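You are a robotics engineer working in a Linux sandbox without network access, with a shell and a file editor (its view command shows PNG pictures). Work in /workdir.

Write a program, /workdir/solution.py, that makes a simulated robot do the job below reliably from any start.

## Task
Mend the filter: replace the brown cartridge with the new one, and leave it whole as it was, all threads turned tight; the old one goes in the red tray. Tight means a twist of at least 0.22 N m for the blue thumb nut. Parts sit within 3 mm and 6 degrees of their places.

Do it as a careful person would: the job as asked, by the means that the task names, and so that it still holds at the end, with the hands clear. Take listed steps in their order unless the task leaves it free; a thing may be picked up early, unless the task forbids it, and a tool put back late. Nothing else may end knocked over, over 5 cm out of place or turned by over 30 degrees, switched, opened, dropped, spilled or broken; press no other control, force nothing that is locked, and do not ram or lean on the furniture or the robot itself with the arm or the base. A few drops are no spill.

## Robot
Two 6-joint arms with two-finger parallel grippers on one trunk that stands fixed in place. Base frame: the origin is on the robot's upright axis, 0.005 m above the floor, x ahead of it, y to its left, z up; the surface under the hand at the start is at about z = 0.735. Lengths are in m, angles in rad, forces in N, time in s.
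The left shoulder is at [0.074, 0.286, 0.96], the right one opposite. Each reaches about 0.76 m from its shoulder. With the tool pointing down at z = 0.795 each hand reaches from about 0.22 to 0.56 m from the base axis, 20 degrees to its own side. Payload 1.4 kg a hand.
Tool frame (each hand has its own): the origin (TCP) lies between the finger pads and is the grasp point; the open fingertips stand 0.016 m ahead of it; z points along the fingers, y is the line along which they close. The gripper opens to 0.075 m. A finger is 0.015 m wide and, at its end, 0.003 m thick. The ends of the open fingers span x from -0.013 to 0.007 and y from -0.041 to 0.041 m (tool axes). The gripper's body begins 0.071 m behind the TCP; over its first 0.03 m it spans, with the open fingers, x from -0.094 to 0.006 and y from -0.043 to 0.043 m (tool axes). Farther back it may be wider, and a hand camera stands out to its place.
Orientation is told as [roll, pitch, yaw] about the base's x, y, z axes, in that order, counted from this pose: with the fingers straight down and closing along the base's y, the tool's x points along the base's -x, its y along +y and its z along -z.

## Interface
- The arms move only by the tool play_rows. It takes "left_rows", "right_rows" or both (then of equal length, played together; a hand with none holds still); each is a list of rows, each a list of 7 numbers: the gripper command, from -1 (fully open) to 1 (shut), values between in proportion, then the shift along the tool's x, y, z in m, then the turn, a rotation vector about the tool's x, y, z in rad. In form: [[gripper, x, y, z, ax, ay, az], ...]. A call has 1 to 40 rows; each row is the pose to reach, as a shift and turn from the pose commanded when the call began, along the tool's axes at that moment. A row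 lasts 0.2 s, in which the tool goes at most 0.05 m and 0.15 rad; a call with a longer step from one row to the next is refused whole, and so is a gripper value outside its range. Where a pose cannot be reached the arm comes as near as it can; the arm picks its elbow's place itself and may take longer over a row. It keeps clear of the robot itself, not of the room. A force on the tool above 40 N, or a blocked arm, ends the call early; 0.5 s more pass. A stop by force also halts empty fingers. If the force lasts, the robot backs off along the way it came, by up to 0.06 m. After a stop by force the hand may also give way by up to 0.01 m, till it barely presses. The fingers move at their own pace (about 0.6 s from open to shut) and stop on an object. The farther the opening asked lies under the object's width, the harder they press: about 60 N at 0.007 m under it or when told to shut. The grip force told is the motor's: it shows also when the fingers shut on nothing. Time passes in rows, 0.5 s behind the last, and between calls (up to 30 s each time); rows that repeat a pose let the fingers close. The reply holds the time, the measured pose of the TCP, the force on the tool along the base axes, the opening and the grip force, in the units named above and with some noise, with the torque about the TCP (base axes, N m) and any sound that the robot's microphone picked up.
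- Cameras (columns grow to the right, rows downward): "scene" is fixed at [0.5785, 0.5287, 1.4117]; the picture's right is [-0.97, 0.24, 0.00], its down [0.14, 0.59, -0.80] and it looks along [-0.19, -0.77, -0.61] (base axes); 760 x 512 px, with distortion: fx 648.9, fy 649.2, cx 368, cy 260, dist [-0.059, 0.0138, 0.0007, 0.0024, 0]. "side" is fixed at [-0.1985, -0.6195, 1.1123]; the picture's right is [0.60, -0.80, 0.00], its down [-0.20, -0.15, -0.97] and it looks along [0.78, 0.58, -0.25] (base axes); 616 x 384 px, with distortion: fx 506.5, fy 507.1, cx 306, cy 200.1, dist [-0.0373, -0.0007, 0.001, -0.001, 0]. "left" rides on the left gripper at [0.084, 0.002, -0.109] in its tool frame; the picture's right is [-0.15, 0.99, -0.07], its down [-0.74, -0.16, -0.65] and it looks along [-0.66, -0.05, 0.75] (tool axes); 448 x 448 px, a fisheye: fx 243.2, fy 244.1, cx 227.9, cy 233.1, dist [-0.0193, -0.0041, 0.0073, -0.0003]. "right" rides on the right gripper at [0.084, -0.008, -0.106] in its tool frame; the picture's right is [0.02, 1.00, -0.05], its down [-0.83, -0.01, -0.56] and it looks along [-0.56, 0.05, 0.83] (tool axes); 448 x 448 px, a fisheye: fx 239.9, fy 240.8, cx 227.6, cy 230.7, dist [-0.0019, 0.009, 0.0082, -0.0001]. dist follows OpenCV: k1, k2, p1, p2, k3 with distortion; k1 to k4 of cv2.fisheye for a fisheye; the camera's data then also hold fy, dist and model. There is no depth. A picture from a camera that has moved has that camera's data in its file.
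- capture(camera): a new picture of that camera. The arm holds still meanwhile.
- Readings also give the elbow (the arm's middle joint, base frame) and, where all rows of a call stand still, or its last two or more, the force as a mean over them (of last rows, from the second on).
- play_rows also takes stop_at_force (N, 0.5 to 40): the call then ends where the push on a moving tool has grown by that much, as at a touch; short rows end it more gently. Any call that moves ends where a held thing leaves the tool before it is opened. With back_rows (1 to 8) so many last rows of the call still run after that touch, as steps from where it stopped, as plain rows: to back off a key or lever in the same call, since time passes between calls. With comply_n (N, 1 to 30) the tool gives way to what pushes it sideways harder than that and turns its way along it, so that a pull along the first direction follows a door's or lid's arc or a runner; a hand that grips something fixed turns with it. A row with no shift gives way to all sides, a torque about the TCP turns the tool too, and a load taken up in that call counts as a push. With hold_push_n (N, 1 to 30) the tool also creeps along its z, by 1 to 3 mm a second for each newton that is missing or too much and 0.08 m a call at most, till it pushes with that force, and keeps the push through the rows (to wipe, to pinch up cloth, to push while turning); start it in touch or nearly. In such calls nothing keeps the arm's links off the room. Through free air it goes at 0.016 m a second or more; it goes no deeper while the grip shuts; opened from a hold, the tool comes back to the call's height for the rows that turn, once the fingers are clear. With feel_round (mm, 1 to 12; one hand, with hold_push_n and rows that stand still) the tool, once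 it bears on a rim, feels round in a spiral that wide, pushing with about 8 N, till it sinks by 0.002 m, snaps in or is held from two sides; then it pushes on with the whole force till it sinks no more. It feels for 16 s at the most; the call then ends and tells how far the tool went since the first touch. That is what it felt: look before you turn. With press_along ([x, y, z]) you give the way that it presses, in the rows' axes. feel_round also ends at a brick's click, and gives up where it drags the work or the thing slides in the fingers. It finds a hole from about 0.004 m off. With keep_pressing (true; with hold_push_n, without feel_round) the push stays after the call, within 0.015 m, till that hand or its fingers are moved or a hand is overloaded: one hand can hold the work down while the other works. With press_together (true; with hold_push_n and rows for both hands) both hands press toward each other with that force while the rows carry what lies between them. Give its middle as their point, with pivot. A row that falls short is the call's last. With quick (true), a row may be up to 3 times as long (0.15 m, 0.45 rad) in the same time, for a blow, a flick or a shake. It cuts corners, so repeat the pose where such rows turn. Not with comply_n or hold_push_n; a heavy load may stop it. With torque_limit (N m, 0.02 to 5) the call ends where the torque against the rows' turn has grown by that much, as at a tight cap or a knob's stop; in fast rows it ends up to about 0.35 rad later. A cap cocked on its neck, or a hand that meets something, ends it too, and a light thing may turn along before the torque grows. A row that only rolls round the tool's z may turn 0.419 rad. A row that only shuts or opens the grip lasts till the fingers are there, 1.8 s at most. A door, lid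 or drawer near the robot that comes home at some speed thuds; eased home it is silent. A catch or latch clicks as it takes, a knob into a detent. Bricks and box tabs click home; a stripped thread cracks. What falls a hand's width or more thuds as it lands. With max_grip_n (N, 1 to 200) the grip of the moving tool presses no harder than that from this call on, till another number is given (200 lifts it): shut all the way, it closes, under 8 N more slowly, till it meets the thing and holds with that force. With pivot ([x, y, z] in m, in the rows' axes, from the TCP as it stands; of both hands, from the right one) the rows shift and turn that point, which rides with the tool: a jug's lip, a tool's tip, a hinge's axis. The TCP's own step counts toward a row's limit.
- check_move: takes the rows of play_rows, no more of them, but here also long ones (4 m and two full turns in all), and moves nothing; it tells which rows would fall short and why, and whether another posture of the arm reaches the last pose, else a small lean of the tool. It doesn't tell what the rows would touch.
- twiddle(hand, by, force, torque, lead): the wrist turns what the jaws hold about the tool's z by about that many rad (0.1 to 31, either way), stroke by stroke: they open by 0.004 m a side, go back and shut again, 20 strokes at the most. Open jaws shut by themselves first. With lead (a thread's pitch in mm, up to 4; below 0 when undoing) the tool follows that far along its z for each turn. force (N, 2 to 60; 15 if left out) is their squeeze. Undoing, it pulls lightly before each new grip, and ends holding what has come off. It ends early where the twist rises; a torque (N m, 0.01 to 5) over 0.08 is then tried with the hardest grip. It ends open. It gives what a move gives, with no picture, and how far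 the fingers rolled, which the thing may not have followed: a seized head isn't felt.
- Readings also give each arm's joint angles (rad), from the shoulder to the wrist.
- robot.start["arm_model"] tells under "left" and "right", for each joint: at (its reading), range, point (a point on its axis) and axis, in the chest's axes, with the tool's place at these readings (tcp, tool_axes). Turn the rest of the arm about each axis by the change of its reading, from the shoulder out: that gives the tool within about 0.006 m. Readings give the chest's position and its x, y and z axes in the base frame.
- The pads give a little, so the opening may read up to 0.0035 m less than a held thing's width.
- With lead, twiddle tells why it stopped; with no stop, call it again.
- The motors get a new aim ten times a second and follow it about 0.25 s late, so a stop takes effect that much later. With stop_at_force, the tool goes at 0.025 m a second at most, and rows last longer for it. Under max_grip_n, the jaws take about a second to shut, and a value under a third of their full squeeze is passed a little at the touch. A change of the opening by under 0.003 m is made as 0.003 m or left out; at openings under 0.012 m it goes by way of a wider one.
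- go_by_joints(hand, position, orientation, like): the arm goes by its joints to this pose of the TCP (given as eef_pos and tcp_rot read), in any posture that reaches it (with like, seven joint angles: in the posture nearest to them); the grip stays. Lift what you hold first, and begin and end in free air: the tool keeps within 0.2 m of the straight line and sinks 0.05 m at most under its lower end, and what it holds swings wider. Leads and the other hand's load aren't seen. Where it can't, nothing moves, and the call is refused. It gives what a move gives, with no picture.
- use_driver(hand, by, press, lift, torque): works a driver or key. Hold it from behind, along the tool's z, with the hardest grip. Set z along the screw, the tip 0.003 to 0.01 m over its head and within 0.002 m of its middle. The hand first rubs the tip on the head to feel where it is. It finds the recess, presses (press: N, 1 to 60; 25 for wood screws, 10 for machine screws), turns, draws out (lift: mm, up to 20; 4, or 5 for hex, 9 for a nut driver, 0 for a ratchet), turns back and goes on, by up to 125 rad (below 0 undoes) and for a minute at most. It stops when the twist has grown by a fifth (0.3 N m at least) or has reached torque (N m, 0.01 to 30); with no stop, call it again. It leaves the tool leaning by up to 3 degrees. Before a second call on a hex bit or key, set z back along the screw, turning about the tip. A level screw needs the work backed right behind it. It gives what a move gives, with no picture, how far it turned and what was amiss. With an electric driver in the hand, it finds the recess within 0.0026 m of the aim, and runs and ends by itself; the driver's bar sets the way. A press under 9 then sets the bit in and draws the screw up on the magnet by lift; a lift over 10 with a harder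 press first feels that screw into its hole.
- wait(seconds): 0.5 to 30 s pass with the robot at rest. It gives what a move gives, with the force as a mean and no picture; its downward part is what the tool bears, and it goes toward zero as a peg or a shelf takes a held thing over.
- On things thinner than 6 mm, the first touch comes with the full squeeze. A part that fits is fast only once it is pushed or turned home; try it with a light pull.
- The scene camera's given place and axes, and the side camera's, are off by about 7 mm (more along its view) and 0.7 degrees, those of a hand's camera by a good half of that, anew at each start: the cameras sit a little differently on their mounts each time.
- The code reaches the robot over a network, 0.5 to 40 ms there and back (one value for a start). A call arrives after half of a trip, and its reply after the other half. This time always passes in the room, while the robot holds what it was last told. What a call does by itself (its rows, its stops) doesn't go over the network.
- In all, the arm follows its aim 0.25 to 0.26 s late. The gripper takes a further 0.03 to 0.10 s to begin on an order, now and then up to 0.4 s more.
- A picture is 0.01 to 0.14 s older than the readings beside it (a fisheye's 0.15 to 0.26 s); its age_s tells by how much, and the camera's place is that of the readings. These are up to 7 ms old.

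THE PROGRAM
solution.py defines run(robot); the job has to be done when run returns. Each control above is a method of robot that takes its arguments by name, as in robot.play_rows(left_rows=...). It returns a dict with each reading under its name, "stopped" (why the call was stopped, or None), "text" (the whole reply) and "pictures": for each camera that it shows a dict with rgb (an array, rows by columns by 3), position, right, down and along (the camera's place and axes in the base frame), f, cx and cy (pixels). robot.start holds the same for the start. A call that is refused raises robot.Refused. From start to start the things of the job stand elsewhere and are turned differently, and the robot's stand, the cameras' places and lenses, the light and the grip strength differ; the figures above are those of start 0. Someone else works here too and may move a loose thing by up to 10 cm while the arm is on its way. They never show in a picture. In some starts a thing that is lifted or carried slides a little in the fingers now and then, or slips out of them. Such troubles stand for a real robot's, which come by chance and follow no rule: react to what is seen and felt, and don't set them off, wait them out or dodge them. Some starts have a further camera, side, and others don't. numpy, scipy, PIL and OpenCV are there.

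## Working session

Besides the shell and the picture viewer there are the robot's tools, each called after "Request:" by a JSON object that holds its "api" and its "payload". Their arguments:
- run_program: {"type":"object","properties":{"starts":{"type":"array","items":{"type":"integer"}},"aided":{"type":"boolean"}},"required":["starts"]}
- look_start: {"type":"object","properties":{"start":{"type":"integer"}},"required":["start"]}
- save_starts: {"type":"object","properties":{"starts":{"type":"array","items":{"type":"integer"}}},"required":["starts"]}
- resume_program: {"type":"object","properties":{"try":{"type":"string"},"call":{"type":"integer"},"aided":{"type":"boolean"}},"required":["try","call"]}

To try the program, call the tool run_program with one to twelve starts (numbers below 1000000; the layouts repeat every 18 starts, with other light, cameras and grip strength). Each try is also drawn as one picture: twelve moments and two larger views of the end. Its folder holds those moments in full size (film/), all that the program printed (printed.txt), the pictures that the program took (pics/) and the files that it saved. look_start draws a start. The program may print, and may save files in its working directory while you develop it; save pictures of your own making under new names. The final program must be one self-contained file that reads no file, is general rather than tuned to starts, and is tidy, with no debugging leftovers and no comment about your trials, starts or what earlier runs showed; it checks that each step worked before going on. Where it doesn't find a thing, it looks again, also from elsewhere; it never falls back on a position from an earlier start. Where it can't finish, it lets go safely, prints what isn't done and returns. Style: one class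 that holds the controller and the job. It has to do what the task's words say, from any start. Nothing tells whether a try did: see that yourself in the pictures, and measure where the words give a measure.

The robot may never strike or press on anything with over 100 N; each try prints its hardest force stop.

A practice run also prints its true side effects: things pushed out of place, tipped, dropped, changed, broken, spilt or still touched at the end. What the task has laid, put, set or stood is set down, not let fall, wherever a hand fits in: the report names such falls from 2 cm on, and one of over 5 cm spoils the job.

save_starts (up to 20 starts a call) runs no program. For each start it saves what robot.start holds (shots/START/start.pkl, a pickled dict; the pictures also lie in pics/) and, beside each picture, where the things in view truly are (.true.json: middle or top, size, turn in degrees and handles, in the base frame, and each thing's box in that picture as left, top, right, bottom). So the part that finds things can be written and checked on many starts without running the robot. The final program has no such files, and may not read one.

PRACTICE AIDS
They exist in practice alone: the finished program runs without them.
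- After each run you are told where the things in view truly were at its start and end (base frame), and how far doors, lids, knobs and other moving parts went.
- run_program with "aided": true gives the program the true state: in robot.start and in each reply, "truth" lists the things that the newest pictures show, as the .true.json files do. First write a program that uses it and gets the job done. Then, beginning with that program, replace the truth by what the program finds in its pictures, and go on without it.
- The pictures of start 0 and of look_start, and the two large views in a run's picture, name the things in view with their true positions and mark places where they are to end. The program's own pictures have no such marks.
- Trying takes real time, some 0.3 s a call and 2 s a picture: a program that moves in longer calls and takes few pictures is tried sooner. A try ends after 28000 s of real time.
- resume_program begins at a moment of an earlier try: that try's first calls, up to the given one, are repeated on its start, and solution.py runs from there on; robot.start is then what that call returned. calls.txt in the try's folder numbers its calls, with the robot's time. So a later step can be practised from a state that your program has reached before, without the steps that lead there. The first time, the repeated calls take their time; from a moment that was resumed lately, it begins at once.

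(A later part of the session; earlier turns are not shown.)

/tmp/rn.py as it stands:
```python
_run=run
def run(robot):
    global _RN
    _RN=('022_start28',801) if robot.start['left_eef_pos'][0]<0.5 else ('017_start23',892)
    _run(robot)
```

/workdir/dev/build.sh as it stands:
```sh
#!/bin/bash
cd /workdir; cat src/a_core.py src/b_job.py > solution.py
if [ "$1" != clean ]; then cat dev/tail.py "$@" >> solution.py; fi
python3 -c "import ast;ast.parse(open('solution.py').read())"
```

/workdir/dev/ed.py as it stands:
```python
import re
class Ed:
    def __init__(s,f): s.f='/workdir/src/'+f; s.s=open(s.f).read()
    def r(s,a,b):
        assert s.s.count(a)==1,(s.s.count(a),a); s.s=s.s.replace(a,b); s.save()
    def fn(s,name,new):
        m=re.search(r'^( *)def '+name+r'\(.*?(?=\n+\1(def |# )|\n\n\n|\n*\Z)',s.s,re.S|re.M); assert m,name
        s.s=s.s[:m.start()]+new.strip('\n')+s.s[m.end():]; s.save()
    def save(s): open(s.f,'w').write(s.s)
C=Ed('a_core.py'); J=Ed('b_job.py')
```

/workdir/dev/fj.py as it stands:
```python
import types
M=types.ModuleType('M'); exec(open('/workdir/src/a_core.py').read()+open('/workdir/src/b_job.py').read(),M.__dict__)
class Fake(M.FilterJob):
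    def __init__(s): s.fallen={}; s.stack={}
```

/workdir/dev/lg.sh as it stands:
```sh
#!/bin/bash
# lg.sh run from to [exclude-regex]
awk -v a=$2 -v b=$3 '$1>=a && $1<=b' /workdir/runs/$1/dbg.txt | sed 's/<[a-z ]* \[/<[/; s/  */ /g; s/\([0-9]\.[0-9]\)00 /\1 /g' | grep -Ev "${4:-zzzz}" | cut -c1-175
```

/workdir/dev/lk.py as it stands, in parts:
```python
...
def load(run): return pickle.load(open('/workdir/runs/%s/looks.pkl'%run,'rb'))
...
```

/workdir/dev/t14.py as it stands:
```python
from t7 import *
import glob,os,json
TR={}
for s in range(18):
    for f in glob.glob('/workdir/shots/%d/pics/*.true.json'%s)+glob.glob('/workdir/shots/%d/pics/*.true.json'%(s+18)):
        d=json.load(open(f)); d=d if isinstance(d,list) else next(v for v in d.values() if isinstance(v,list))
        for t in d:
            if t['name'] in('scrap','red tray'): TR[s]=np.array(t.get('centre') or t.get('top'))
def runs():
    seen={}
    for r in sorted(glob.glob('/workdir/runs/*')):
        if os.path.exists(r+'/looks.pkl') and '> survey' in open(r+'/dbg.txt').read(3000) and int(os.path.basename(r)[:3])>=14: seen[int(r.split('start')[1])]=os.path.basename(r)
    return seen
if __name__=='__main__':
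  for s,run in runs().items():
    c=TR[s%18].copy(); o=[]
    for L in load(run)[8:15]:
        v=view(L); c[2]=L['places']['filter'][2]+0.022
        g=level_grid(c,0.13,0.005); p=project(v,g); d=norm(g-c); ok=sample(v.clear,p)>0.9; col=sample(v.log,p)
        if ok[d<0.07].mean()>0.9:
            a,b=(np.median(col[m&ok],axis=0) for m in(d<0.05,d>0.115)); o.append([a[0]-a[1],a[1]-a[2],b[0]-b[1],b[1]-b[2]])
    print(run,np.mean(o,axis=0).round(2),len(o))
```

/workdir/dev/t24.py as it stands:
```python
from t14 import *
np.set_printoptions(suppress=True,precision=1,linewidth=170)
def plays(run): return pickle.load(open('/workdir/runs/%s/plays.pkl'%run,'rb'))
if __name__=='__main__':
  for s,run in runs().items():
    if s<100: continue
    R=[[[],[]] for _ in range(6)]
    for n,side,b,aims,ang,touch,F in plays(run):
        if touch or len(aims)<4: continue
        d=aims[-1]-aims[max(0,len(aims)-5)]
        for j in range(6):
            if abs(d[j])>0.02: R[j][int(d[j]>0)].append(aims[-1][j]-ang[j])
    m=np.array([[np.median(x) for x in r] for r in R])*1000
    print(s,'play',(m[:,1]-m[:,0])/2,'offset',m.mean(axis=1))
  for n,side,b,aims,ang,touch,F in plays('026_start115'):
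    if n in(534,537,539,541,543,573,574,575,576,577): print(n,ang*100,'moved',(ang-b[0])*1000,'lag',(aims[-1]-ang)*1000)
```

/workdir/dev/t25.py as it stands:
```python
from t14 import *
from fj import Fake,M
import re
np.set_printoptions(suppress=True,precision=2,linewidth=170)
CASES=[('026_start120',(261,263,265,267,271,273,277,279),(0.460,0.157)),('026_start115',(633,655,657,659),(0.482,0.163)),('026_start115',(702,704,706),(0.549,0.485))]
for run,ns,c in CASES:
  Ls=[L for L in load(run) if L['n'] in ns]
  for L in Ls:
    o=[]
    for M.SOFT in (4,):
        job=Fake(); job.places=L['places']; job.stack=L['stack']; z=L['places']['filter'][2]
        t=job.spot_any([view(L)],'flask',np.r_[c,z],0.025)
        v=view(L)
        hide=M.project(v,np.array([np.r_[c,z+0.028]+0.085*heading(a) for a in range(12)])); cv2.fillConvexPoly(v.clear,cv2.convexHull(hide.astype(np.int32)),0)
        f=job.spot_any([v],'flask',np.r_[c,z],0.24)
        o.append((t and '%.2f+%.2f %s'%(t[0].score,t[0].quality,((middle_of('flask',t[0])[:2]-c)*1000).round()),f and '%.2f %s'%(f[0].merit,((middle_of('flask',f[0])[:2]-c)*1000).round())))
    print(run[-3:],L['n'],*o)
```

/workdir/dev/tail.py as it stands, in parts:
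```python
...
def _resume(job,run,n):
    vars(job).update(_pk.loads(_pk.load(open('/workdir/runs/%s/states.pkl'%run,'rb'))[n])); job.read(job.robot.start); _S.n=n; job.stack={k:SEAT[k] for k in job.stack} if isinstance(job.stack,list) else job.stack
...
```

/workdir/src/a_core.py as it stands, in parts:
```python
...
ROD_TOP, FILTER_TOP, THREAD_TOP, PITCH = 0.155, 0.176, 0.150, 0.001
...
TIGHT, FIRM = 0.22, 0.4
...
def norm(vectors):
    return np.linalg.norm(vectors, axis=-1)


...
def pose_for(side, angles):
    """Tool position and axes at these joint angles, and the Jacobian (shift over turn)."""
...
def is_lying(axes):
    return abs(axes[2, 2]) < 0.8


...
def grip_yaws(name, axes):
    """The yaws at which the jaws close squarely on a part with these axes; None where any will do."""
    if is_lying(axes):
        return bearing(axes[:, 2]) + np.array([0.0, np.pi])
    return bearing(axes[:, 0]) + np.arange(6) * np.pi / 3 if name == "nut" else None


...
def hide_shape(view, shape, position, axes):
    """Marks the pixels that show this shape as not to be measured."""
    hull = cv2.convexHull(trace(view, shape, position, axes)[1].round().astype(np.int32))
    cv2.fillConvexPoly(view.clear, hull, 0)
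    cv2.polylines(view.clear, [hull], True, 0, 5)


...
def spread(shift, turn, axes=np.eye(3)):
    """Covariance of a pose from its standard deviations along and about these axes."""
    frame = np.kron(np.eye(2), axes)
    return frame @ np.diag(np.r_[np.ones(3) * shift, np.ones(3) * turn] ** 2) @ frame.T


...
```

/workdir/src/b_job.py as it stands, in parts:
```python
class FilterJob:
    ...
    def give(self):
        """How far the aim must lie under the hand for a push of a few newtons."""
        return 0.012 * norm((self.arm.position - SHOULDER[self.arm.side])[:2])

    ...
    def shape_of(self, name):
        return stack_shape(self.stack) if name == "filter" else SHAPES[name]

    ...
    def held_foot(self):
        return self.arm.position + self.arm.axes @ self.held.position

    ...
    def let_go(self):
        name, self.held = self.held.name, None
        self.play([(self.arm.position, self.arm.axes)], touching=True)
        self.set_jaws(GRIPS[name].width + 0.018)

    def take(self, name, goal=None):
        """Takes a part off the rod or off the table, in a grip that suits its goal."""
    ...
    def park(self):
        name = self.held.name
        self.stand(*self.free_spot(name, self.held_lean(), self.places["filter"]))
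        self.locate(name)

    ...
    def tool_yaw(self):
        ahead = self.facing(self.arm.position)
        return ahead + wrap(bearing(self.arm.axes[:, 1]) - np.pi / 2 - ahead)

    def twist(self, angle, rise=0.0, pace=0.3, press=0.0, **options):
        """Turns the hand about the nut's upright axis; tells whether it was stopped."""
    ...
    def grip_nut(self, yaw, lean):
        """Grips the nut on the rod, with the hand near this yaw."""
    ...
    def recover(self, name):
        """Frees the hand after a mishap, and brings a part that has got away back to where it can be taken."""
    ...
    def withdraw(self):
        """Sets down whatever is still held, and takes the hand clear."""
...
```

```bash
cd /workdir && dev/lg.sh 026_start117 846 892 'seat_of|set_jaws|close_on|< twist|let_go|> twist -0.[01]' | cut -c1-150; dev/lg.sh 026_start113 968 1001 'seat_of|set_jaws|close_on|< twist|let_go|> twist -0.[01]' | cut -c1-150
```

```text
846 984 .play 2 [446.9 134.1 899.2] w 29.6 F [1.1, -1.9, 7.4] Mz 0.250
847 986 .play 2 [446.9 134.2 898.9] w 30.0 F [1.2, -0.6, 5.8] Mz 0.250
848 986 .play 2 [446.9 134.0 898.9] w 30.0 F [3.6, -1.9, 8.1] Mz 0.170
849 987 .play 2 [446.9 134.1 898.7] w 30.0 F [2.2, -1.2, 7.5] Mz 0.230
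850 988 .play 2 [446.9 134.1 898.6] w 30.0 F [4.2, -1.6, 7.8] Mz 0.300
851 989 .play 2 [447.0 134.1 898.4] w 30.0 F [2.0, -1.0, 8.1] Mz 0.270
852 990 .play 2 [446.0 133.8 898.6] w 30.0 F [2.6, -2.7, 7.9] Mz 0.220
853 991 .play 2 [445.3 133.4 898.3] w 30.0 F [1.5, -3.2, 8.1] Mz 0.240
854 992 .play 2 [444.1 131.4 898.4] w 30.3 F [3.1, -3.5, 8.3] Mz 0.170
855 993 .play 2 [442.8 129.7 898.6] w 30.3 F [2.2, -3.5, 6.3] Mz 0.190
856 994 .play 2 [441.4 127.7 898.4] w 30.3 F [1.4, -1.1, 5.7] Mz 0.210
857 995 .play 2 [440.6 126.0 898.3] w 30.3 F [0.8, -2.5, 6.5] Mz 0.210
858 996 .play 2 [439.4 124.6 898.4] w 30.3 F [2.0, -3.5, 8.4] Mz 0.240
859 997 .play 2 [438.4 123.3 898.4] w 30.3 F [2.1, -2.5, 7.8] Mz 0.250
860 998 .play 2 [436.9 121.8 898.4] w 30.3 F [2.5, -4.7, 9.2] Mz 0.250
861 998 .play 2 [435.4 120.5 898.2] w 30.3 F [0.8, -3.0, 6.4] Mz 0.230
862 999 .play 2 [433.8 119.0 898.3] w 30.3 F [0.4, -2.8, 5.6] Mz 0.220
863 1000 .play 2 [433.4 118.0 897.6] w 30.7 F [-0.2, -1.8, 6.7] Mz 0.280
864 1001 .play 2 [433.3 117.8 897.7] w 30.7 F [2.9, -3.2, 8.6] Mz 0.390
865 1002 .play 2 [433.2 117.7 897.6] w 31.1 F [2.0, -2.2, 8.5] Mz 0.360
866 1003 .play 2 [433.0 117.4 897.4] w 31.1 F [0.5, -1.3, 7.6] Mz 0.340
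867 1005 .play 2 [432.9 117.1 897.4] w 31.1 F [0.9, -1.6, 7.4] Mz 0.360
868 1006 .play 2 [432.8 116.9 897.3] w 31.4 F [1.7, -2.1, 7.1] Mz 0.360
869 1006 .play 2 [432.7 116.9 897.3] w 31.4 F [2.1, -1.6, 8.9] Mz 0.370
870 1007 .play 2 [433.0 117.2 897.2] w 31.4 F [2.1, -2.5, 8.7] Mz 0.380
870 1007 < tighten False
871 1008 .play 1 [432.8 117.3 898.1] miss [-0.2 0.1 0.9] [-0.1 0.1 0.4] w 31.4 F [0.8, -1.3, 3.2] Mz 0.010
872 1009 .play 2 [432.7 117.3 898.1] w 47.4 F [-0.3, 0.5, 0.9] Mz -0.010
872 1009 > grip_nut 0.889 0.000
872 1009 > twist 3.135 0.360
873 1012 .play 10 [430.6 113.2 899.9] w 47.4 F [-5.1, 3.4, -1.1] Mz -0.040
874 1012 spot filter p=[431.1 118.2 735.8] q=0.870 s=0.845 tilt[0.5 0.4] 
874 1012 sight nut p=[432.7 119.5 878.7] q=0.914 r=-0.001 tilt[0.1 -0.1] 
875 1014 .play 6 [432.8 117.2 898.5] w 47.4 F [2.1, -1.6, 0.1] Mz -0.030
876 1014 spot filter p=[432.4 116.3 736.7] q=0.883 s=0.908 tilt[0.2 0.3] 
876 1014 sight nut p=[432.9 117.7 879.2] q=0.865 r=-0.002 tilt[-0.0 0.3] 
877 1015 .play 4 [431.6 116.4 901.1] w 47.4 F [1.7, -0.5, 0.5] Mz 0.010
878 1015 spot filter p=[432.0 116.2 736.8] q=0.876 s=0.934 tilt[0.2 0.4] 
878 1015 sight nut p=[432.7 118.1 878.8] q=0.777 r=-0.002 tilt[0.0 0.2] 
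879 1017 .play 2 [431.7 116.7 902.5] w 29.2 F [1.6, -0.3, 0.4] Mz 0.020
879 1017 > twist -3.216 -0.001 0.2 0.005 0.100
880 1018 STOPPED stopped in row 2 (left hand): the torque grew by the amount asked; the commanded pose is now the measured one
880 1018 .play 18 [431.6 116.9 902.2] w 29.6 F [2.3, -0.2, 1.6] Mz -0.050
880 1018 > tighten -2.234 0.040
881 1019 .play 2 [431.2 115.4 900.8] w 29.6 F [3.2, -0.7, 8.0] Mz 0.090
882 1020 .play 2 [431.1 115.3 900.6] w 29.6 F [2.6, 0.3, 7.6] Mz 0.270
883 1021 .play 2 [431.1 115.2 900.3] w 29.6 F [-0.5, 0.2, 5.9] Mz 0.360
884 1022 .play 2 [431.2 115.4 900.2] w 29.6 F [1.6, -1.0, 6.4] Mz 0.360
885 1022 .play 2 [431.2 115.5 900.2] w 29.6 F [-0.6, -0.8, 5.1] Mz 0.450
886 1023 .play 2 [431.1 115.5 900.0] w 30.0 F [-0.1, 0.4, 6.5] Mz 0.520
886 1023 < tighten True
887 1024 .play 1 [431.4 115.4 901.5] miss [0.3 -0.0 1.5] [-0.0 0.0 0.5] w 29.6 F [4.0, -0.9, 3.9] Mz -0.120
888 1025 .play 2 [430.9 115.5 900.2] w 47.7 F [1.6, -0.4, 0.2] Mz -0.060
889 1027 .play 6 [429.5 114.7 935.8] w 47.7 F [0.3, -0.1, -1.1] Mz 0.030
890 1027 spot filter p=[432.0 114.9 736.2] q=0.878 s=0.909 tilt[0.2 0.3] 
890 1027 sight nut p=[432.4 116.5 878.2] q=0.8 r=-0.002 tilt[0.0 0.1] 
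890 1027 > withdraw
890 1027 > stand_by
891 1029 .play 5 [430.1 115.2 1000.5] w 47.7 F [1.3, 0.7, -1.3] Mz -0.010
892 1032 .play 15 [244.6 533.6 1027.8] w 47.7 F [0.0, -1.9, -0.1] Mz 0.030
892 1032 END real 1608.417
968 1049 .play 2 [574.4 256.5 884.3] w 29.3 F [0.3, -1.2, 7.4] Mz 0.320
969 1050 .play 2 [574.4 256.5 884.2] w 29.3 F [-1.2, -0.5, 5.7] Mz 0.300
970 1051 .play 2 [574.3 256.5 884.1] w 29.3 F [-0.6, -1.3, 6.4] Mz 0.350
971 1052 .play 2 [574.3 256.4 884.2] w 29.3 F [-3.9, -0.1, 4.0] Mz 0.420
972 1053 .play 2 [574.5 256.7 884.1] w 29.5 F [-5.1, -0.2, 4.9] Mz 0.330
973 1054 .play 2 [574.5 257.0 884.0] w 29.5 F [-8.3, 0.8, 4.1] Mz 0.350
974 1055 .play 2 [574.4 257.1 884.1] w 29.5 F [-3.8, -0.9, 3.4] Mz 0.440
975 1056 .play 2 [574.0 258.2 884.1] w 29.5 F [-6.4, -1.1, 4.7] Mz 0.400
976 1057 .play 2 [573.9 259.3 884.0] w 29.5 F [-4.4, 0.3, 3.7] Mz 0.380
977 1058 .play 2 [574.0 260.4 884.1] w 29.5 F [-4.2, 0.1, 4.2] Mz 0.270
978 1058 .play 2 [573.7 261.9 883.8] w 29.5 F [-5.1, 0.1, 4.2] Mz 0.260
979 1060 .play 2 [573.8 263.2 883.8] w 29.5 F [-4.9, 0.5, 3.5] Mz 0.300
980 1060 .play 2 [573.7 264.8 883.8] w 29.5 F [-2.4, -0.5, 3.4] Mz 0.300
981 1061 .play 2 [573.4 265.5 883.8] w 29.5 F [-4.0, -0.1, 4.8] Mz 0.310
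981 1061 < tighten False
982 1062 .play 1 [573.1 265.8 884.3] miss [-0.4 0.2 0.5] [-0.3 -0.1 0.4] w 29.3 F [4.5, 0.3, 3.5] Mz 0.050
983 1063 .play 2 [573.3 265.7 884.2] w 47.5 F [0.0, 0.5, 0.2] Mz 0.020
983 1063 > grip_nut 0.953 0.436
983 1063 > twist 2.089 0.360
984 1065 .play 7 [571.3 260.3 884.3] w 47.5 F [-4.7, 2.0, -1.5] Mz -0.020
985 1065 spot filter p=[573.2 268.3 720.0] q=0.834 s=0.888 tilt[0.6 -0.3] 
985 1065 sight nut p=[574.7 268.1 863.5] q=0.860 r=-0.0 tilt[0.1 -0.1] 
986 1067 .play 6 [573.7 265.3 886.7] w 47.5 F [-4.2, 0.5, -0.2] Mz 0.010
987 1067 spot filter p=[572.4 270.0 720.3] q=0.848 s=0.907 tilt[0.4 -0.2] 
987 1067 sight nut p=[573.7 269.9 863.8] q=0.971 r=-0.0 tilt[-0.1 -0.1] 
988 1068 .play 4 [571.6 267.1 885.2] w 47.5 F [-2.3, -0.2, 0.2] Mz 0.040
989 1068 spot filter p=[572.3 269.9 720.1] q=0.880 s=0.903 tilt[0.4 -0.0] 
989 1068 sight nut p=[573.4 269.9 863.8] q=0.962 r=-0.0 tilt[-0.1 -0.2] 
990 1070 .play 2 [571.5 267.7 884.7] w 29.5 F [-3.9, 1.2, 0.9] Mz 0.000
990 1070 > twist -2.098 -0.0 0.2 0.006 0.100
991 1071 STOPPED stopped in row 2 (left hand): the torque grew by the amount asked; the commanded pose is now the measured one
991 1071 .play 12 [571.9 267.3 884.3] w 29.3 F [-2.7, 0.5, -0.9] Mz -0.100
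991 1071 > tighten -1.131 0.050
992 1072 .play 2 [573.0 268.7 882.8] w 29.5 F [2.6, -2.2, 5.1] Mz 0.220
993 1073 .play 2 [572.6 269.2 882.8] w 29.5 F [0.7, -2.0, 5.5] Mz 0.460
994 1074 .play 2 [572.6 269.5 882.3] w 30.0 F [1.5, -1.8, 5.4] Mz 0.520
995 1075 .play 2 [571.9 269.1 882.5] w 30.0 F [3.3, -2.0, 5.5] Mz 0.560
995 1075 < tighten True
996 1075 .play 1 [572.0 269.5 882.8] miss [0.1 0.4 0.3] [0.1 -0.0 0.2] w 30.0 F [4.0, -2.1, 2.8] Mz 0.140
997 1076 .play 2 [570.1 269.8 882.5] w 48.0 F [-2.3, 0.5, -0.1] Mz -0.040
998 1078 .play 6 [568.8 270.3 915.9] w 48.0 F [0.1, 0.1, -1.3] Mz -0.010
999 1078 spot filter p=[573.6 270.0 719.1] q=0.883 s=0.912 tilt[0.4 -0.3] 
999 1078 sight nut p=[574.9 269.6 862.6] q=0.989 r=-0.0 tilt[-0.0 -0.0] 
999 1078 > withdraw
999 1078 > stand_by
1000 1080 .play 6 [567.7 268.2 1004.9] w 48.0 F [-3.6, 0.5, -2.5] Mz -0.030
1001 1083 .play 14 [245.1 533.7 1028.2] w 48.0 F [-0.1, -1.9, -1.2] Mz 0.000
1001 1083 END real 1787.877
```

```bash
cd /workdir/dev; cat > t27.py <<'E'
from t24 import *
for s,run in runs().items():
    if s<108: continue
    P=plays(run); A=[];b=[]
    for p,q in zip(P,P[1:]):
        if not(p[5] and q[5]) or norm(p[4]-q[4])>0.15 or norm(q[2][1]-(p[3][-1]-p[4]))>1e-4: continue
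        M=[np.linalg.inv(pose_for(x[1],x[4])[2]).T[:3]*(x[3][-1]-x[4]) for x in(p,q)]
        A.append(M[0]-M[1]); b.append(np.array(q[6])-p[6])
    A=np.vstack(A); b=np.concatenate(b); w=np.ones(len(b))
    for _ in range(5):
        k=np.linalg.lstsq(A*w[:,None],b*w,rcond=None)[0]; r=b-A@k; w=1/np.sqrt(1+(r/1.5)**2)
    print(s,k,np.median(abs(r)).round(2),len(b))
E
python3 t27.py
```

```text
108 [25.1 -6.3 -4.   8.   0.8  0.1] 1.0 1215
109 [   8.7   19.6    9.1   33.4 -151.9    0.7] 0.78 732
110 [25.9 16.   3.3 28.1 73.8  2. ] 0.78 867
111 [   3.2   -7.     4.4   11.7 -110.3    0.2] 0.87 1164
112 [ -12.9    7.8   12.    24.8 -130.4   13.7] 0.8 870
113 [  8.6  11.8   2.5  12.6 -10.7   0.5] 0.96 876
114 [46.7  3.6 -0.7 36.6 15.7  3.1] 0.75 804
115 [  35.1   12.8    7.2   12.4 -135.5   19. ] 0.9 612
116 [-6.7  1.6 -3.3 25.8 77.4 -0.6] 0.78 759
117 [ 24.7  -4.3   4.7  22.9 -94.2   1.4] 0.92 867
120 [ -46.9   14.9   14.4   43.2 -545.6   28.4] 0.91 165
124 [   8.9   -2.8    0.4   33.1 -234.6    0.6] 0.79 714
126 [70.7 -3.  -3.8 14.4 57.7 -5. ] 1.05 876
127 [  31.8   25.1   13.9   22.3 -396.8    2.7] 0.74 930
128 [ 19.7  19.8   8.7  25.4 138.9  11.2] 0.76 774
129 [ 10.5  14.7  12.9  14.4 -94.3   0.4] 0.88 789
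```

```bash
cd /workdir/dev; cat > t27.py <<'E'
from t24 import *
AA=[];BB=[]
def fit(A,b):
    A=np.vstack(A); b=np.concatenate(b); w=np.ones(len(b))
    for _ in range(5):
        k=np.linalg.lstsq(A*w[:,None],b*w,rcond=None)[0]; r=b-A@k; w=1/np.sqrt(1+(r/1.5)**2)
    return k,np.median(abs(r)).round(2),np.median(abs(b)),len(b)
for s,run in runs().items():
    if s<108: continue
    A=[];b=[]
    for x in plays(run):
        if x[5]: A.append(-np.linalg.inv(pose_for(x[1],x[4])[2]).T[:3]*(x[3][-1]-x[4])); b.append(np.array(x[6]))
    AA+=A;BB+=b
    if s%3==0: print(s,*fit(A,b))
print(*fit(AA,BB))
for run,ns in(('026_start117',(846,851,858,868,885)),('026_start113',(969,973,978,994))):
  for x in plays(run):
    if x[0] in ns: print(x[0],x[4]*100,'lag',(x[3][-1]-x[4])*1000,x[6],'Jz',pose_for(x[1],x[4])[2][2]*1000)
E
python3 t27.py
```

```text
108 [ 40.5   5.9   2.   -2.4 -34.7   0.4] 1.03 1.1 1548
111 [29.6  6.8  6.5  9.5 -3.7  0.4] 0.75 0.8 1422
114 [34.6 14.4  6.4 24.  23.6  1.8] 0.71 0.7 1032
117 [52.3  1.1 -7.5 47.4 15.3  3.7] 0.86 0.9 1098
120 [  4.3  34.4  22.2  19.8 -11.6   8.7] 0.69 0.7 267
126 [40.9  6.  -3.4 14.2 32.8 -3. ] 0.98 1.0 1155
129 [17.2  9.4 10.   6.6 -4.4  0.2] 0.72 0.7 1023
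[ 28.2   5.5  -0.2  15.8 -18.8   2.1] 0.8 0.8 16698
846 [-49.2  62.4 129.6 108.5  -2.9 -98.5] lag [ -2.5  17.3  32.  -32.9 -10.1 -43.1] [1.1, -1.9, 7.4] Jz [  -0.  -413.7 -259.4   -8.7   31.6   -4.3]
851 [ -49.3   55.9  140.4  100.    -4.6 -113.2] lag [ -0.8  15.   43.1 -43.7  -4.5 -50.6] [2.0, -1.0, 8.1] Jz [  -0.  -413.9 -273.9  -24.6   31.6   -6.2]
858 [ -49.4   49.   150.5   95.8  -13.5 -142.5] lag [  8.1  21.5  34.5 -39.7  -5.5 -45.1] [2.0, -3.5, 8.4] Jz [  -0.  -411.8 -287.5  -39.6   20.3   -7.3]
868 [ -48.    43.8  158.6   93.9  -22.9 -175.1] lag [  6.7  26.7  25.9 -25.3  -7.1 -72.4] [1.7, -2.1, 7.1] Jz [  -0.  -409.8 -297.8  -51.3    4.4   -9.4]
885 [-35.4  60.8 132.8 112.9  -4.5 123.3] lag [ -6.5  30.7  16.  -34.3   2.5 -69.8] [-0.6, -0.8, 5.1] Jz [  -0.  -404.8 -253.9   -3.6  -48.8    3.8]
969 [ -3.2  67.1 130.8  72.3 -29.2 -50.8] lag [  5.6  38.9   7.8 -14.5 -20.5 -51.4] [-1.2, -0.5, 5.7] Jz [  -0.  -479.9 -315.8  -67.2  -24.7    0.9]
973 [ -0.6  69.  128.2  76.4 -40.5 -67. ] lag [  4.2  41.5  -7.7  -2.2 -16.8 -51.7] [-8.3, 0.8, 4.1] Jz [  -0.  -479.2 -311.3  -62.3  -37.1    1.7]
978 [  3.2  77.  113.8  94.8 -53.8 -94. ] lag [  1.   40.2  -6.   -5.4 -11.1 -44.5] [-5.1, 0.1, 4.2] Jz [  -0.  -476.2 -292.5  -41.5  -52.5    2.7]
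994 [-11.5  79.1 106.8 102.6  37.6  93. ] lag [  6.3  14.8  23.1 -38.2 -22.2 -56.4] [1.5, -1.8, 5.4] Jz [  -0.  -475.4 -287.8  -35.9   27.4   -0.4]
```

```bash
cd /workdir && PYTHONPATH=dev python3 - <<'E'
from ed import *
J.fn('run_down','''
    def run_down(self, lean, low, high):
        """Turns the nut down stroke by stroke until it is tight."""
        drags, firmness = [0.05], 2.5
        for _ in range(50):
            start = high - (high - self.tool_yaw()) % (np.pi / 3)
            self.let_go()
            self.grip_nut(start, lean)
            angle = low - self.tool_yaw()
            if not self.twist(angle, PITCH * angle / (2 * np.pi), pace=0.2, press=self.give(), torque_limit=0.1):
                drags.append(self.arm.twist)
            elif self.tighten(low, np.median(drags), firmness) > TIGHT:
                self.let_go()
                return
            else:
                firmness = min(firmness + 0.5, 4.5)
        raise RuntimeError("the nut does not get tight")
''')
J.fn('tighten','''
    def tighten(self, low, drag, firmness):
        """Turns the nut on in small steps, pressing the base to the table, and tells the twist that was reached.

        It ends when the twist is firm or has stopped growing, or when the base begins to slide.
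        """
        twists, hubs = [], []
        while len(twists) < 40:
            self.twist(-0.05 - 0.1 * max(twists + [0.0]), pace=0.11, press=firmness * self.give())
            twists.append(self.arm.twist - drag)
            hubs = hubs[-3:] + [self.held_foot()[:2]]
            level = min(sum(twists[-8:-4]), sum(twists[-4:])) / 4 > TIGHT
            if sum(twists[-3:]) / 3 > FIRM or level or norm(hubs[-1] - hubs[0]) > 0.003 or self.tool_yaw() < low:
                break
        return np.convolve(twists, np.ones(3) / 3).max()
''')
C.r("TIGHT, FIRM = 0.22, 0.4","# The twist that counts as tight, with a margin for the joints' friction, and the twist that is aimed at.\nTIGHT, FIRM = 0.22 + 0.11, 0.4")
E
cat > dev/x8.py <<'E'

def _main(job):
    R,N=_RN
    S=_pk.load(open('/workdir/runs/%s/states.pkl'%R,'rb')); _resume(job,R,max(k for k in S if k<=N)); _S.n=N
    job.held=None; job.arm.slack=np.zeros(6)
    for i in range(2):
        try: job.recover('flask'); break
        except RuntimeError as e: print(e)
    job.take('flask'); job.park(); job.withdraw()
E
echo "_RN=('026_start120',256)" > dev/rn.py; dev/build.sh dev/x8.py dev/rn.py; sed -n '255,258p' runs/026_start120/calls.txt | cut -c1-100
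```

```text
255 313.5 s play_rows
256 315.0 s play_rows
257 316.3 s play_rows
258 318.0 s play_rows
```

Request:
{"api": "resume_program", "payload": {"try": "026_start120", "call": 256}}

```text
start 120: the program ran to its end; ended at 650 s after 223 calls; force stops 0; side effects: none; picture: runs/027_start120/film.png
truly, at the start (base frame, m): white filter base middle [0.468, 0.324, 0.814], turned -120.0 degrees; new cartridge middle [0.562, 0.144, 0.779], turned 72.0 degrees; orange pressure plate middle [0.462, 0.34, 0.855], turned -120.0 degrees; clear flask middle [0.462, 0.34, 0.816], turned -120.0 degrees; black sealing washer middle [0.462, 0.34, 0.875], turned -120.0 degrees; blue thumb nut middle [0.462, 0.34, 0.894], turned 71.0 degrees; brown cartridge middle [0.462, 0.34, 0.805], turned -120.0 degrees; scrap top [0.466, -0.189, 0.74], turned -77.0 degrees; red tray middle [0.466, -0.189, 0.75], turned -77.0 degrees
truly, at the end (base frame, m): white filter base middle [0.468, 0.325, 0.814], turned -120.0 degrees; new cartridge middle [0.57, 0.146, 0.779], turned 76.0 degrees; orange pressure plate middle [0.462, 0.34, 0.855], turned -119.0 degrees; clear flask middle [0.385, 0.172, 0.79], turned -59.0 degrees; black sealing washer middle [0.44, 0.505, 0.741], turned -96.0 degrees; blue thumb nut middle [0.376, 0.467, 0.749], turned -31.0 degrees; brown cartridge middle [0.462, 0.34, 0.805], turned -119.0 degrees; scrap top [0.466, -0.189, 0.74], turned -77.0 degrees
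the flask slipped out of the fingers
```

```bash
cd /workdir && dev/lg.sh 027_start120 256 480 'spot filter|\.play|> spot_any|set_jaws|best_grip|seat_of|lower|let_go|> free|is_thr|< spot_any|> seek' | cut -c1-110 | head -70
```

```text
256 315 > recover flask
265 330 SEEK flask [411.5 156.1 739.5] [98.4 -17.7 -0.1] 
265 330 > turn_over flask
267 334 > close_on flask -0.178 0.6 (0.045 0.025 0.012 0.000)
268 334 spot flask p=[426.3 162.1 748.6] q=0.638 s=0.657 tilt[56.5 -9.4] 
270 335 spot flask p=[436.8 159.9 753.0] q=0.676 s=0.781 tilt[56.5 -9.6] 
272 337 spot flask p=[447.0 158.1 757.1] q=0.456 s=0.710 tilt[56.4 -10.3] 
280 349 < close_on False
287 362 SEEK flask [445.4 160.3 728.6] [98.4 -18.1 -0.4] 
287 362 > turn_over flask
289 367 > close_on flask -0.182 0.6 (0.045 0.025 0.012 0.000)
290 367 spot flask None 
290 367 spot flask None 
293 371 spot flask p=[561.2 126.5 724.3] q=0.676 s=0.999 tilt[55.7 -13.4] 
295 376 < close_on False
302 387 SEEK flask [411.4 154.5 738.5] [98.6 -16.8 -0.2] 
302 387 > turn_over flask
304 391 > close_on flask -0.169 0.6 (0.045 0.025 0.012 0.000)
305 391 spot flask p=[428.1 162.9 747.2] q=0.580 s=0.653 tilt[56.5 -9.5] 
307 393 spot flask p=[432.5 159.7 751.8] q=0.686 s=0.746 tilt[56.5 -9.5] 
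309 394 spot flask None 
314 401 < close_on True
314 401 > lift
316 406 STOPPED stopped in row 4 (left hand): the held thing left the tool; the commanded pose is now the meas
316 406 ! lift RuntimeError('the flask slipped out of the fingers')
316 406 ! turn_over RuntimeError('the flask slipped out of the fingers')
316 406 ! recover RuntimeError('the flask slipped out of the fingers')
316 406 > recover flask
325 421 SEEK flask [402.4 146.7 749.3] [99.7 7.2 -0.3] 
325 421 > turn_over flask
327 425 > close_on flask 0.072 0.4 (0.045 0.025 0.012 0.000)
328 425 spot flask p=[408.4 152.2 753.4] q=0.621 s=0.902 tilt[57.2 4.0] 
330 426 spot flask p=[404.3 153.2 754.7] q=0.530 s=0.847 tilt[57.2 3.5] 
332 428 spot flask p=[419.8 154.2 752.4] q=0.612 s=0.812 tilt[57.3 2.1] 
337 435 < close_on True
337 435 > lift
339 439 < free_spot ([402.0 199.4 730.0] -1.508)
342 452 > stand [402.0 199.4 730.0] -1.508
343 452 watch flask [42.1 0.2 15.9] lean 22.918 
364 479 SEEK flask [419.0 176.2 746.3] [-6.8 99.8 -0.0] 
364 479 > turn_over flask
366 485 > close_on flask 1.388 0.6 (0.045 0.025 0.012 0.000)
367 485 spot flask p=[409.7 186.3 746.9] q=0.455 s=0.743 tilt[-5.2 57.1] 
367 485 spot flask None 
369 487 spot flask None 
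371 488 spot flask None 
377 497 < close_on True
377 497 > lift
379 500 < free_spot ([382.0 169.4 730.0] -1.433)
382 515 > stand [382.0 169.4 730.0] -1.433
383 515 watch flask [47.5 15.0 11.8] lean 34.377 
402 540 SEEK flask [387.8 127.0 746.9] [-31.1 95.0 -0.2] 
402 540 > turn_over flask
404 547 > close_on flask -1.254 0.720 (0.045 0.025 0.012 0.000)
405 547 spot flask p=[377.8 116.9 754.2] q=0.623 s=0.760 tilt[-17.1 54.7] 
407 548 spot flask p=[377.7 121.1 759.8] q=0.733 s=0.642 tilt[-17.5 54.5] 
409 550 spot flask p=[377.9 124.9 763.7] q=0.806 s=0.649 tilt[-17.6 54.5] 
415 558 < close_on True
415 558 > lift
417 562 < free_spot ([402.0 199.4 730.0] -1.682)
420 571 > stand [402.0 199.4 730.0] -1.682
421 571 watch flask [-70.9 0.3 66.9] lean -48.701 
445 607 SEEK flask [408.6 199.4 727.4] [0.0 0.0 100.0] 
445 607 > take flask
447 611 > close_on flask 0.592 0.262 (0.022 0.008 0.000)
448 611 spot flask p=[407.0 202.5 728.3] q=0.604 s=0.531 tilt[0.0 0.0] 
448 611 spot flask None 
450 613 spot flask p=[405.7 201.6 730.7] q=0.594 s=0.541 tilt[-0.0 0.1] 
452 614 spot flask p=[405.1 201.0 731.8] q=0.635 s=0.547 tilt[-0.0 0.3] 
454 615 spot flask p=[403.7 199.1 732.8] q=0.656 s=0.578 tilt[0.1 0.2] 
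```

View /workdir/runs/027_start120/film.png

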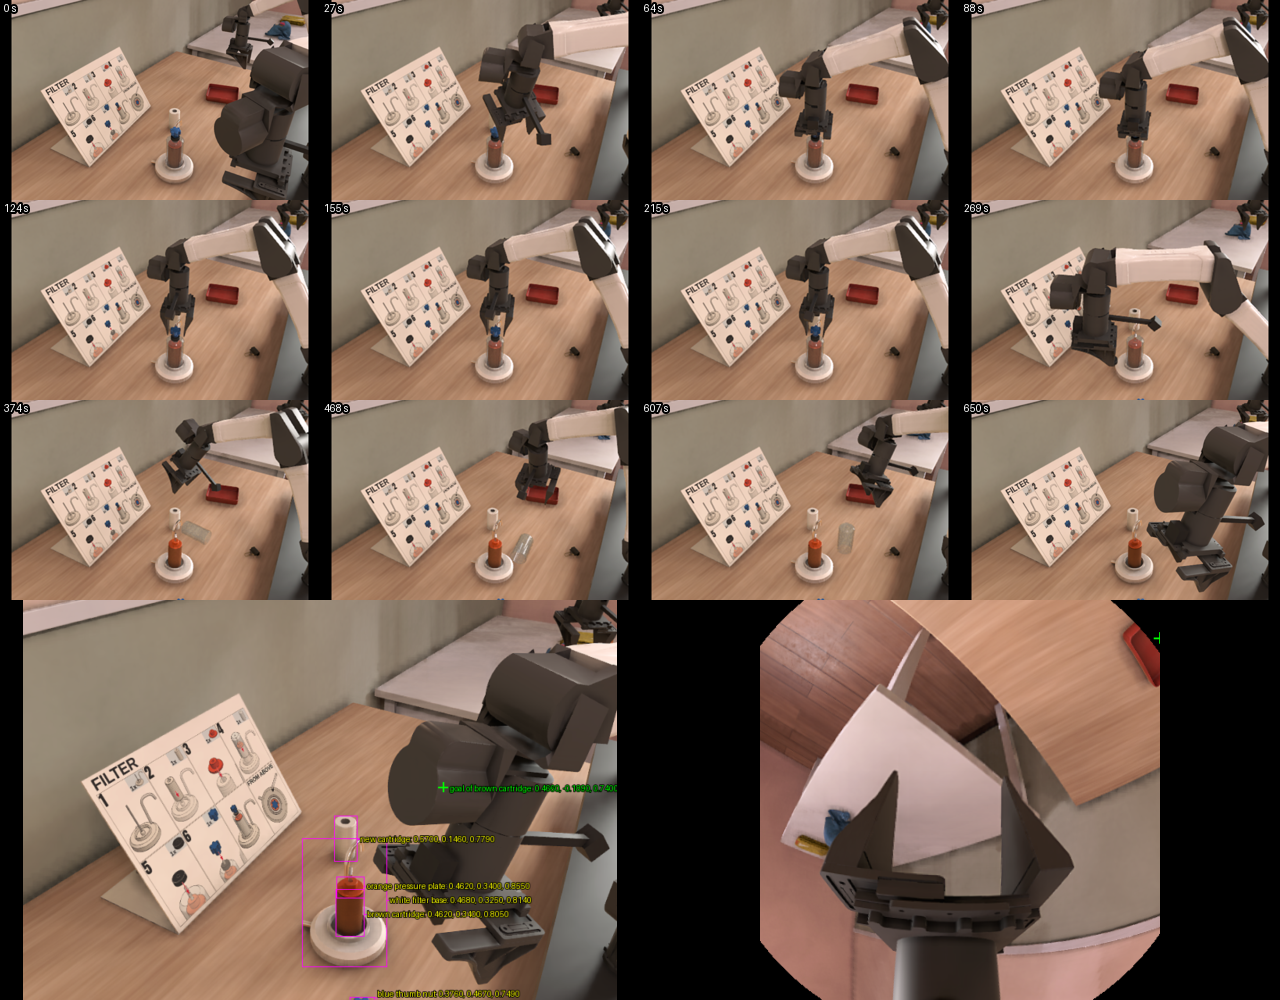

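```bash
cd /workdir && PYTHONPATH=dev python3 - <<'E'
from ed import *
J.r('''        for view, other in product(views, ("filter", "new cartridge")):
            if name == "flask" and other in self.places:
                hide_shape(view, self.shape_of(other), self.places[other], np.eye(3))
''','')
J.r('''        doubt = spread([0.01, 0.01, 0.003 + tilt / 4], [tilt, tilt, 0.3 if name == "nut" or fallen else 0.001])
''','''        doubt = spread([0.01, 0.01, 0.003 + tilt / 4], [tilt, tilt, 0.3 if name == "nut" or fallen else 0.001])
        if fallen and name == "flask":
            doubt[2, 2] = 0.0002**2
            for white in self.places.keys() & {"filter", "new cartridge"}:
                hide_shape(view, self.shape_of(white), self.places[white], np.eye(3))
''')
J.r('''        part = None

        def goal():''','''        part, aim = None, arm.position + arm.axes @ grip.point

        def goal():''')
J.r('''grip_yaws(name, part.axes)
            square =''','''grip_yaws(name, part.axes)
            if name == "flask" and is_lying(part.axes):
                foot += (aim - foot) @ part.axes[:, 2] * part.axes[:, 2]
            square =''')
E
cd dev; python3 t25.py; cd ..; dev/build.sh dev/x8.py dev/rn.py
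```

```text
120 261 ('0.88+0.42 [-3. -6.]', '1.30 [61. -5.]')
120 263 ('0.80+0.37 [-1. -3.]', '1.23 [65.  6.]')
120 265 ('0.77+0.41 [-4. -6.]', '1.22 [ 61. -18.]')
120 267 ('0.93+0.27 [ 22. -10.]', None)
120 271 ('0.90+0.39 [-1. -3.]', None)
120 273 ('0.84+0.40 [-1.  1.]', '1.06 [236. 107.]')
120 277 ('0.90+0.46 [-6. -5.]', None)
120 279 ('0.86+0.48 [-1. -1.]', '1.37 [61. -7.]')
115 633 ('1.00+0.52 [-6. -3.]', '1.54 [224. 129.]')
115 655 ('0.98+0.55 [-2.  2.]', '1.46 [ 102. -209.]')
115 657 ('0.98+0.49 [-3. -0.]', '1.28 [  36. -207.]')
115 659 ('0.97+0.58 [-4.  2.]', None)
115 702 ('0.97+0.83 [-2. -1.]', '1.41 [176.  38.]')
115 704 ('0.96+0.91 [-2. -4.]', None)
115 706 ('0.99+0.70 [-3. -1.]', '1.47 [172.  54.]')
```

Request:
{"api": "resume_program", "payload": {"try": "026_start120", "call": 256}}

```text
start 120: the program ran to its end; ended at 522 s after 132 calls; force stops 0; side effects: none; picture: runs/028_start120/film.png
truly, at the start (base frame, m): white filter base middle [0.468, 0.324, 0.814], turned -120.0 degrees; new cartridge middle [0.562, 0.144, 0.779], turned 72.0 degrees; orange pressure plate middle [0.462, 0.34, 0.855], turned -120.0 degrees; clear flask middle [0.462, 0.34, 0.816], turned -120.0 degrees; black sealing washer middle [0.462, 0.34, 0.875], turned -120.0 degrees; blue thumb nut middle [0.462, 0.34, 0.894], turned 71.0 degrees; brown cartridge middle [0.462, 0.34, 0.805], turned -120.0 degrees; scrap top [0.466, -0.189, 0.74], turned -77.0 degrees; red tray middle [0.466, -0.189, 0.75], turned -77.0 degrees
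truly, at the end (base frame, m): white filter base middle [0.468, 0.324, 0.814], turned -120.0 degrees; new cartridge middle [0.562, 0.144, 0.779], turned 72.0 degrees; orange pressure plate middle [0.462, 0.34, 0.855], turned -119.0 degrees; clear flask middle [0.384, 0.173, 0.79], turned -153.0 degrees; black sealing washer middle [0.44, 0.505, 0.741], turned -96.0 degrees; blue thumb nut middle [0.376, 0.467, 0.749], turned -31.0 degrees; brown cartridge middle [0.462, 0.34, 0.805], turned -120.0 degrees; scrap top [0.466, -0.189, 0.74], turned -77.0 degrees
```

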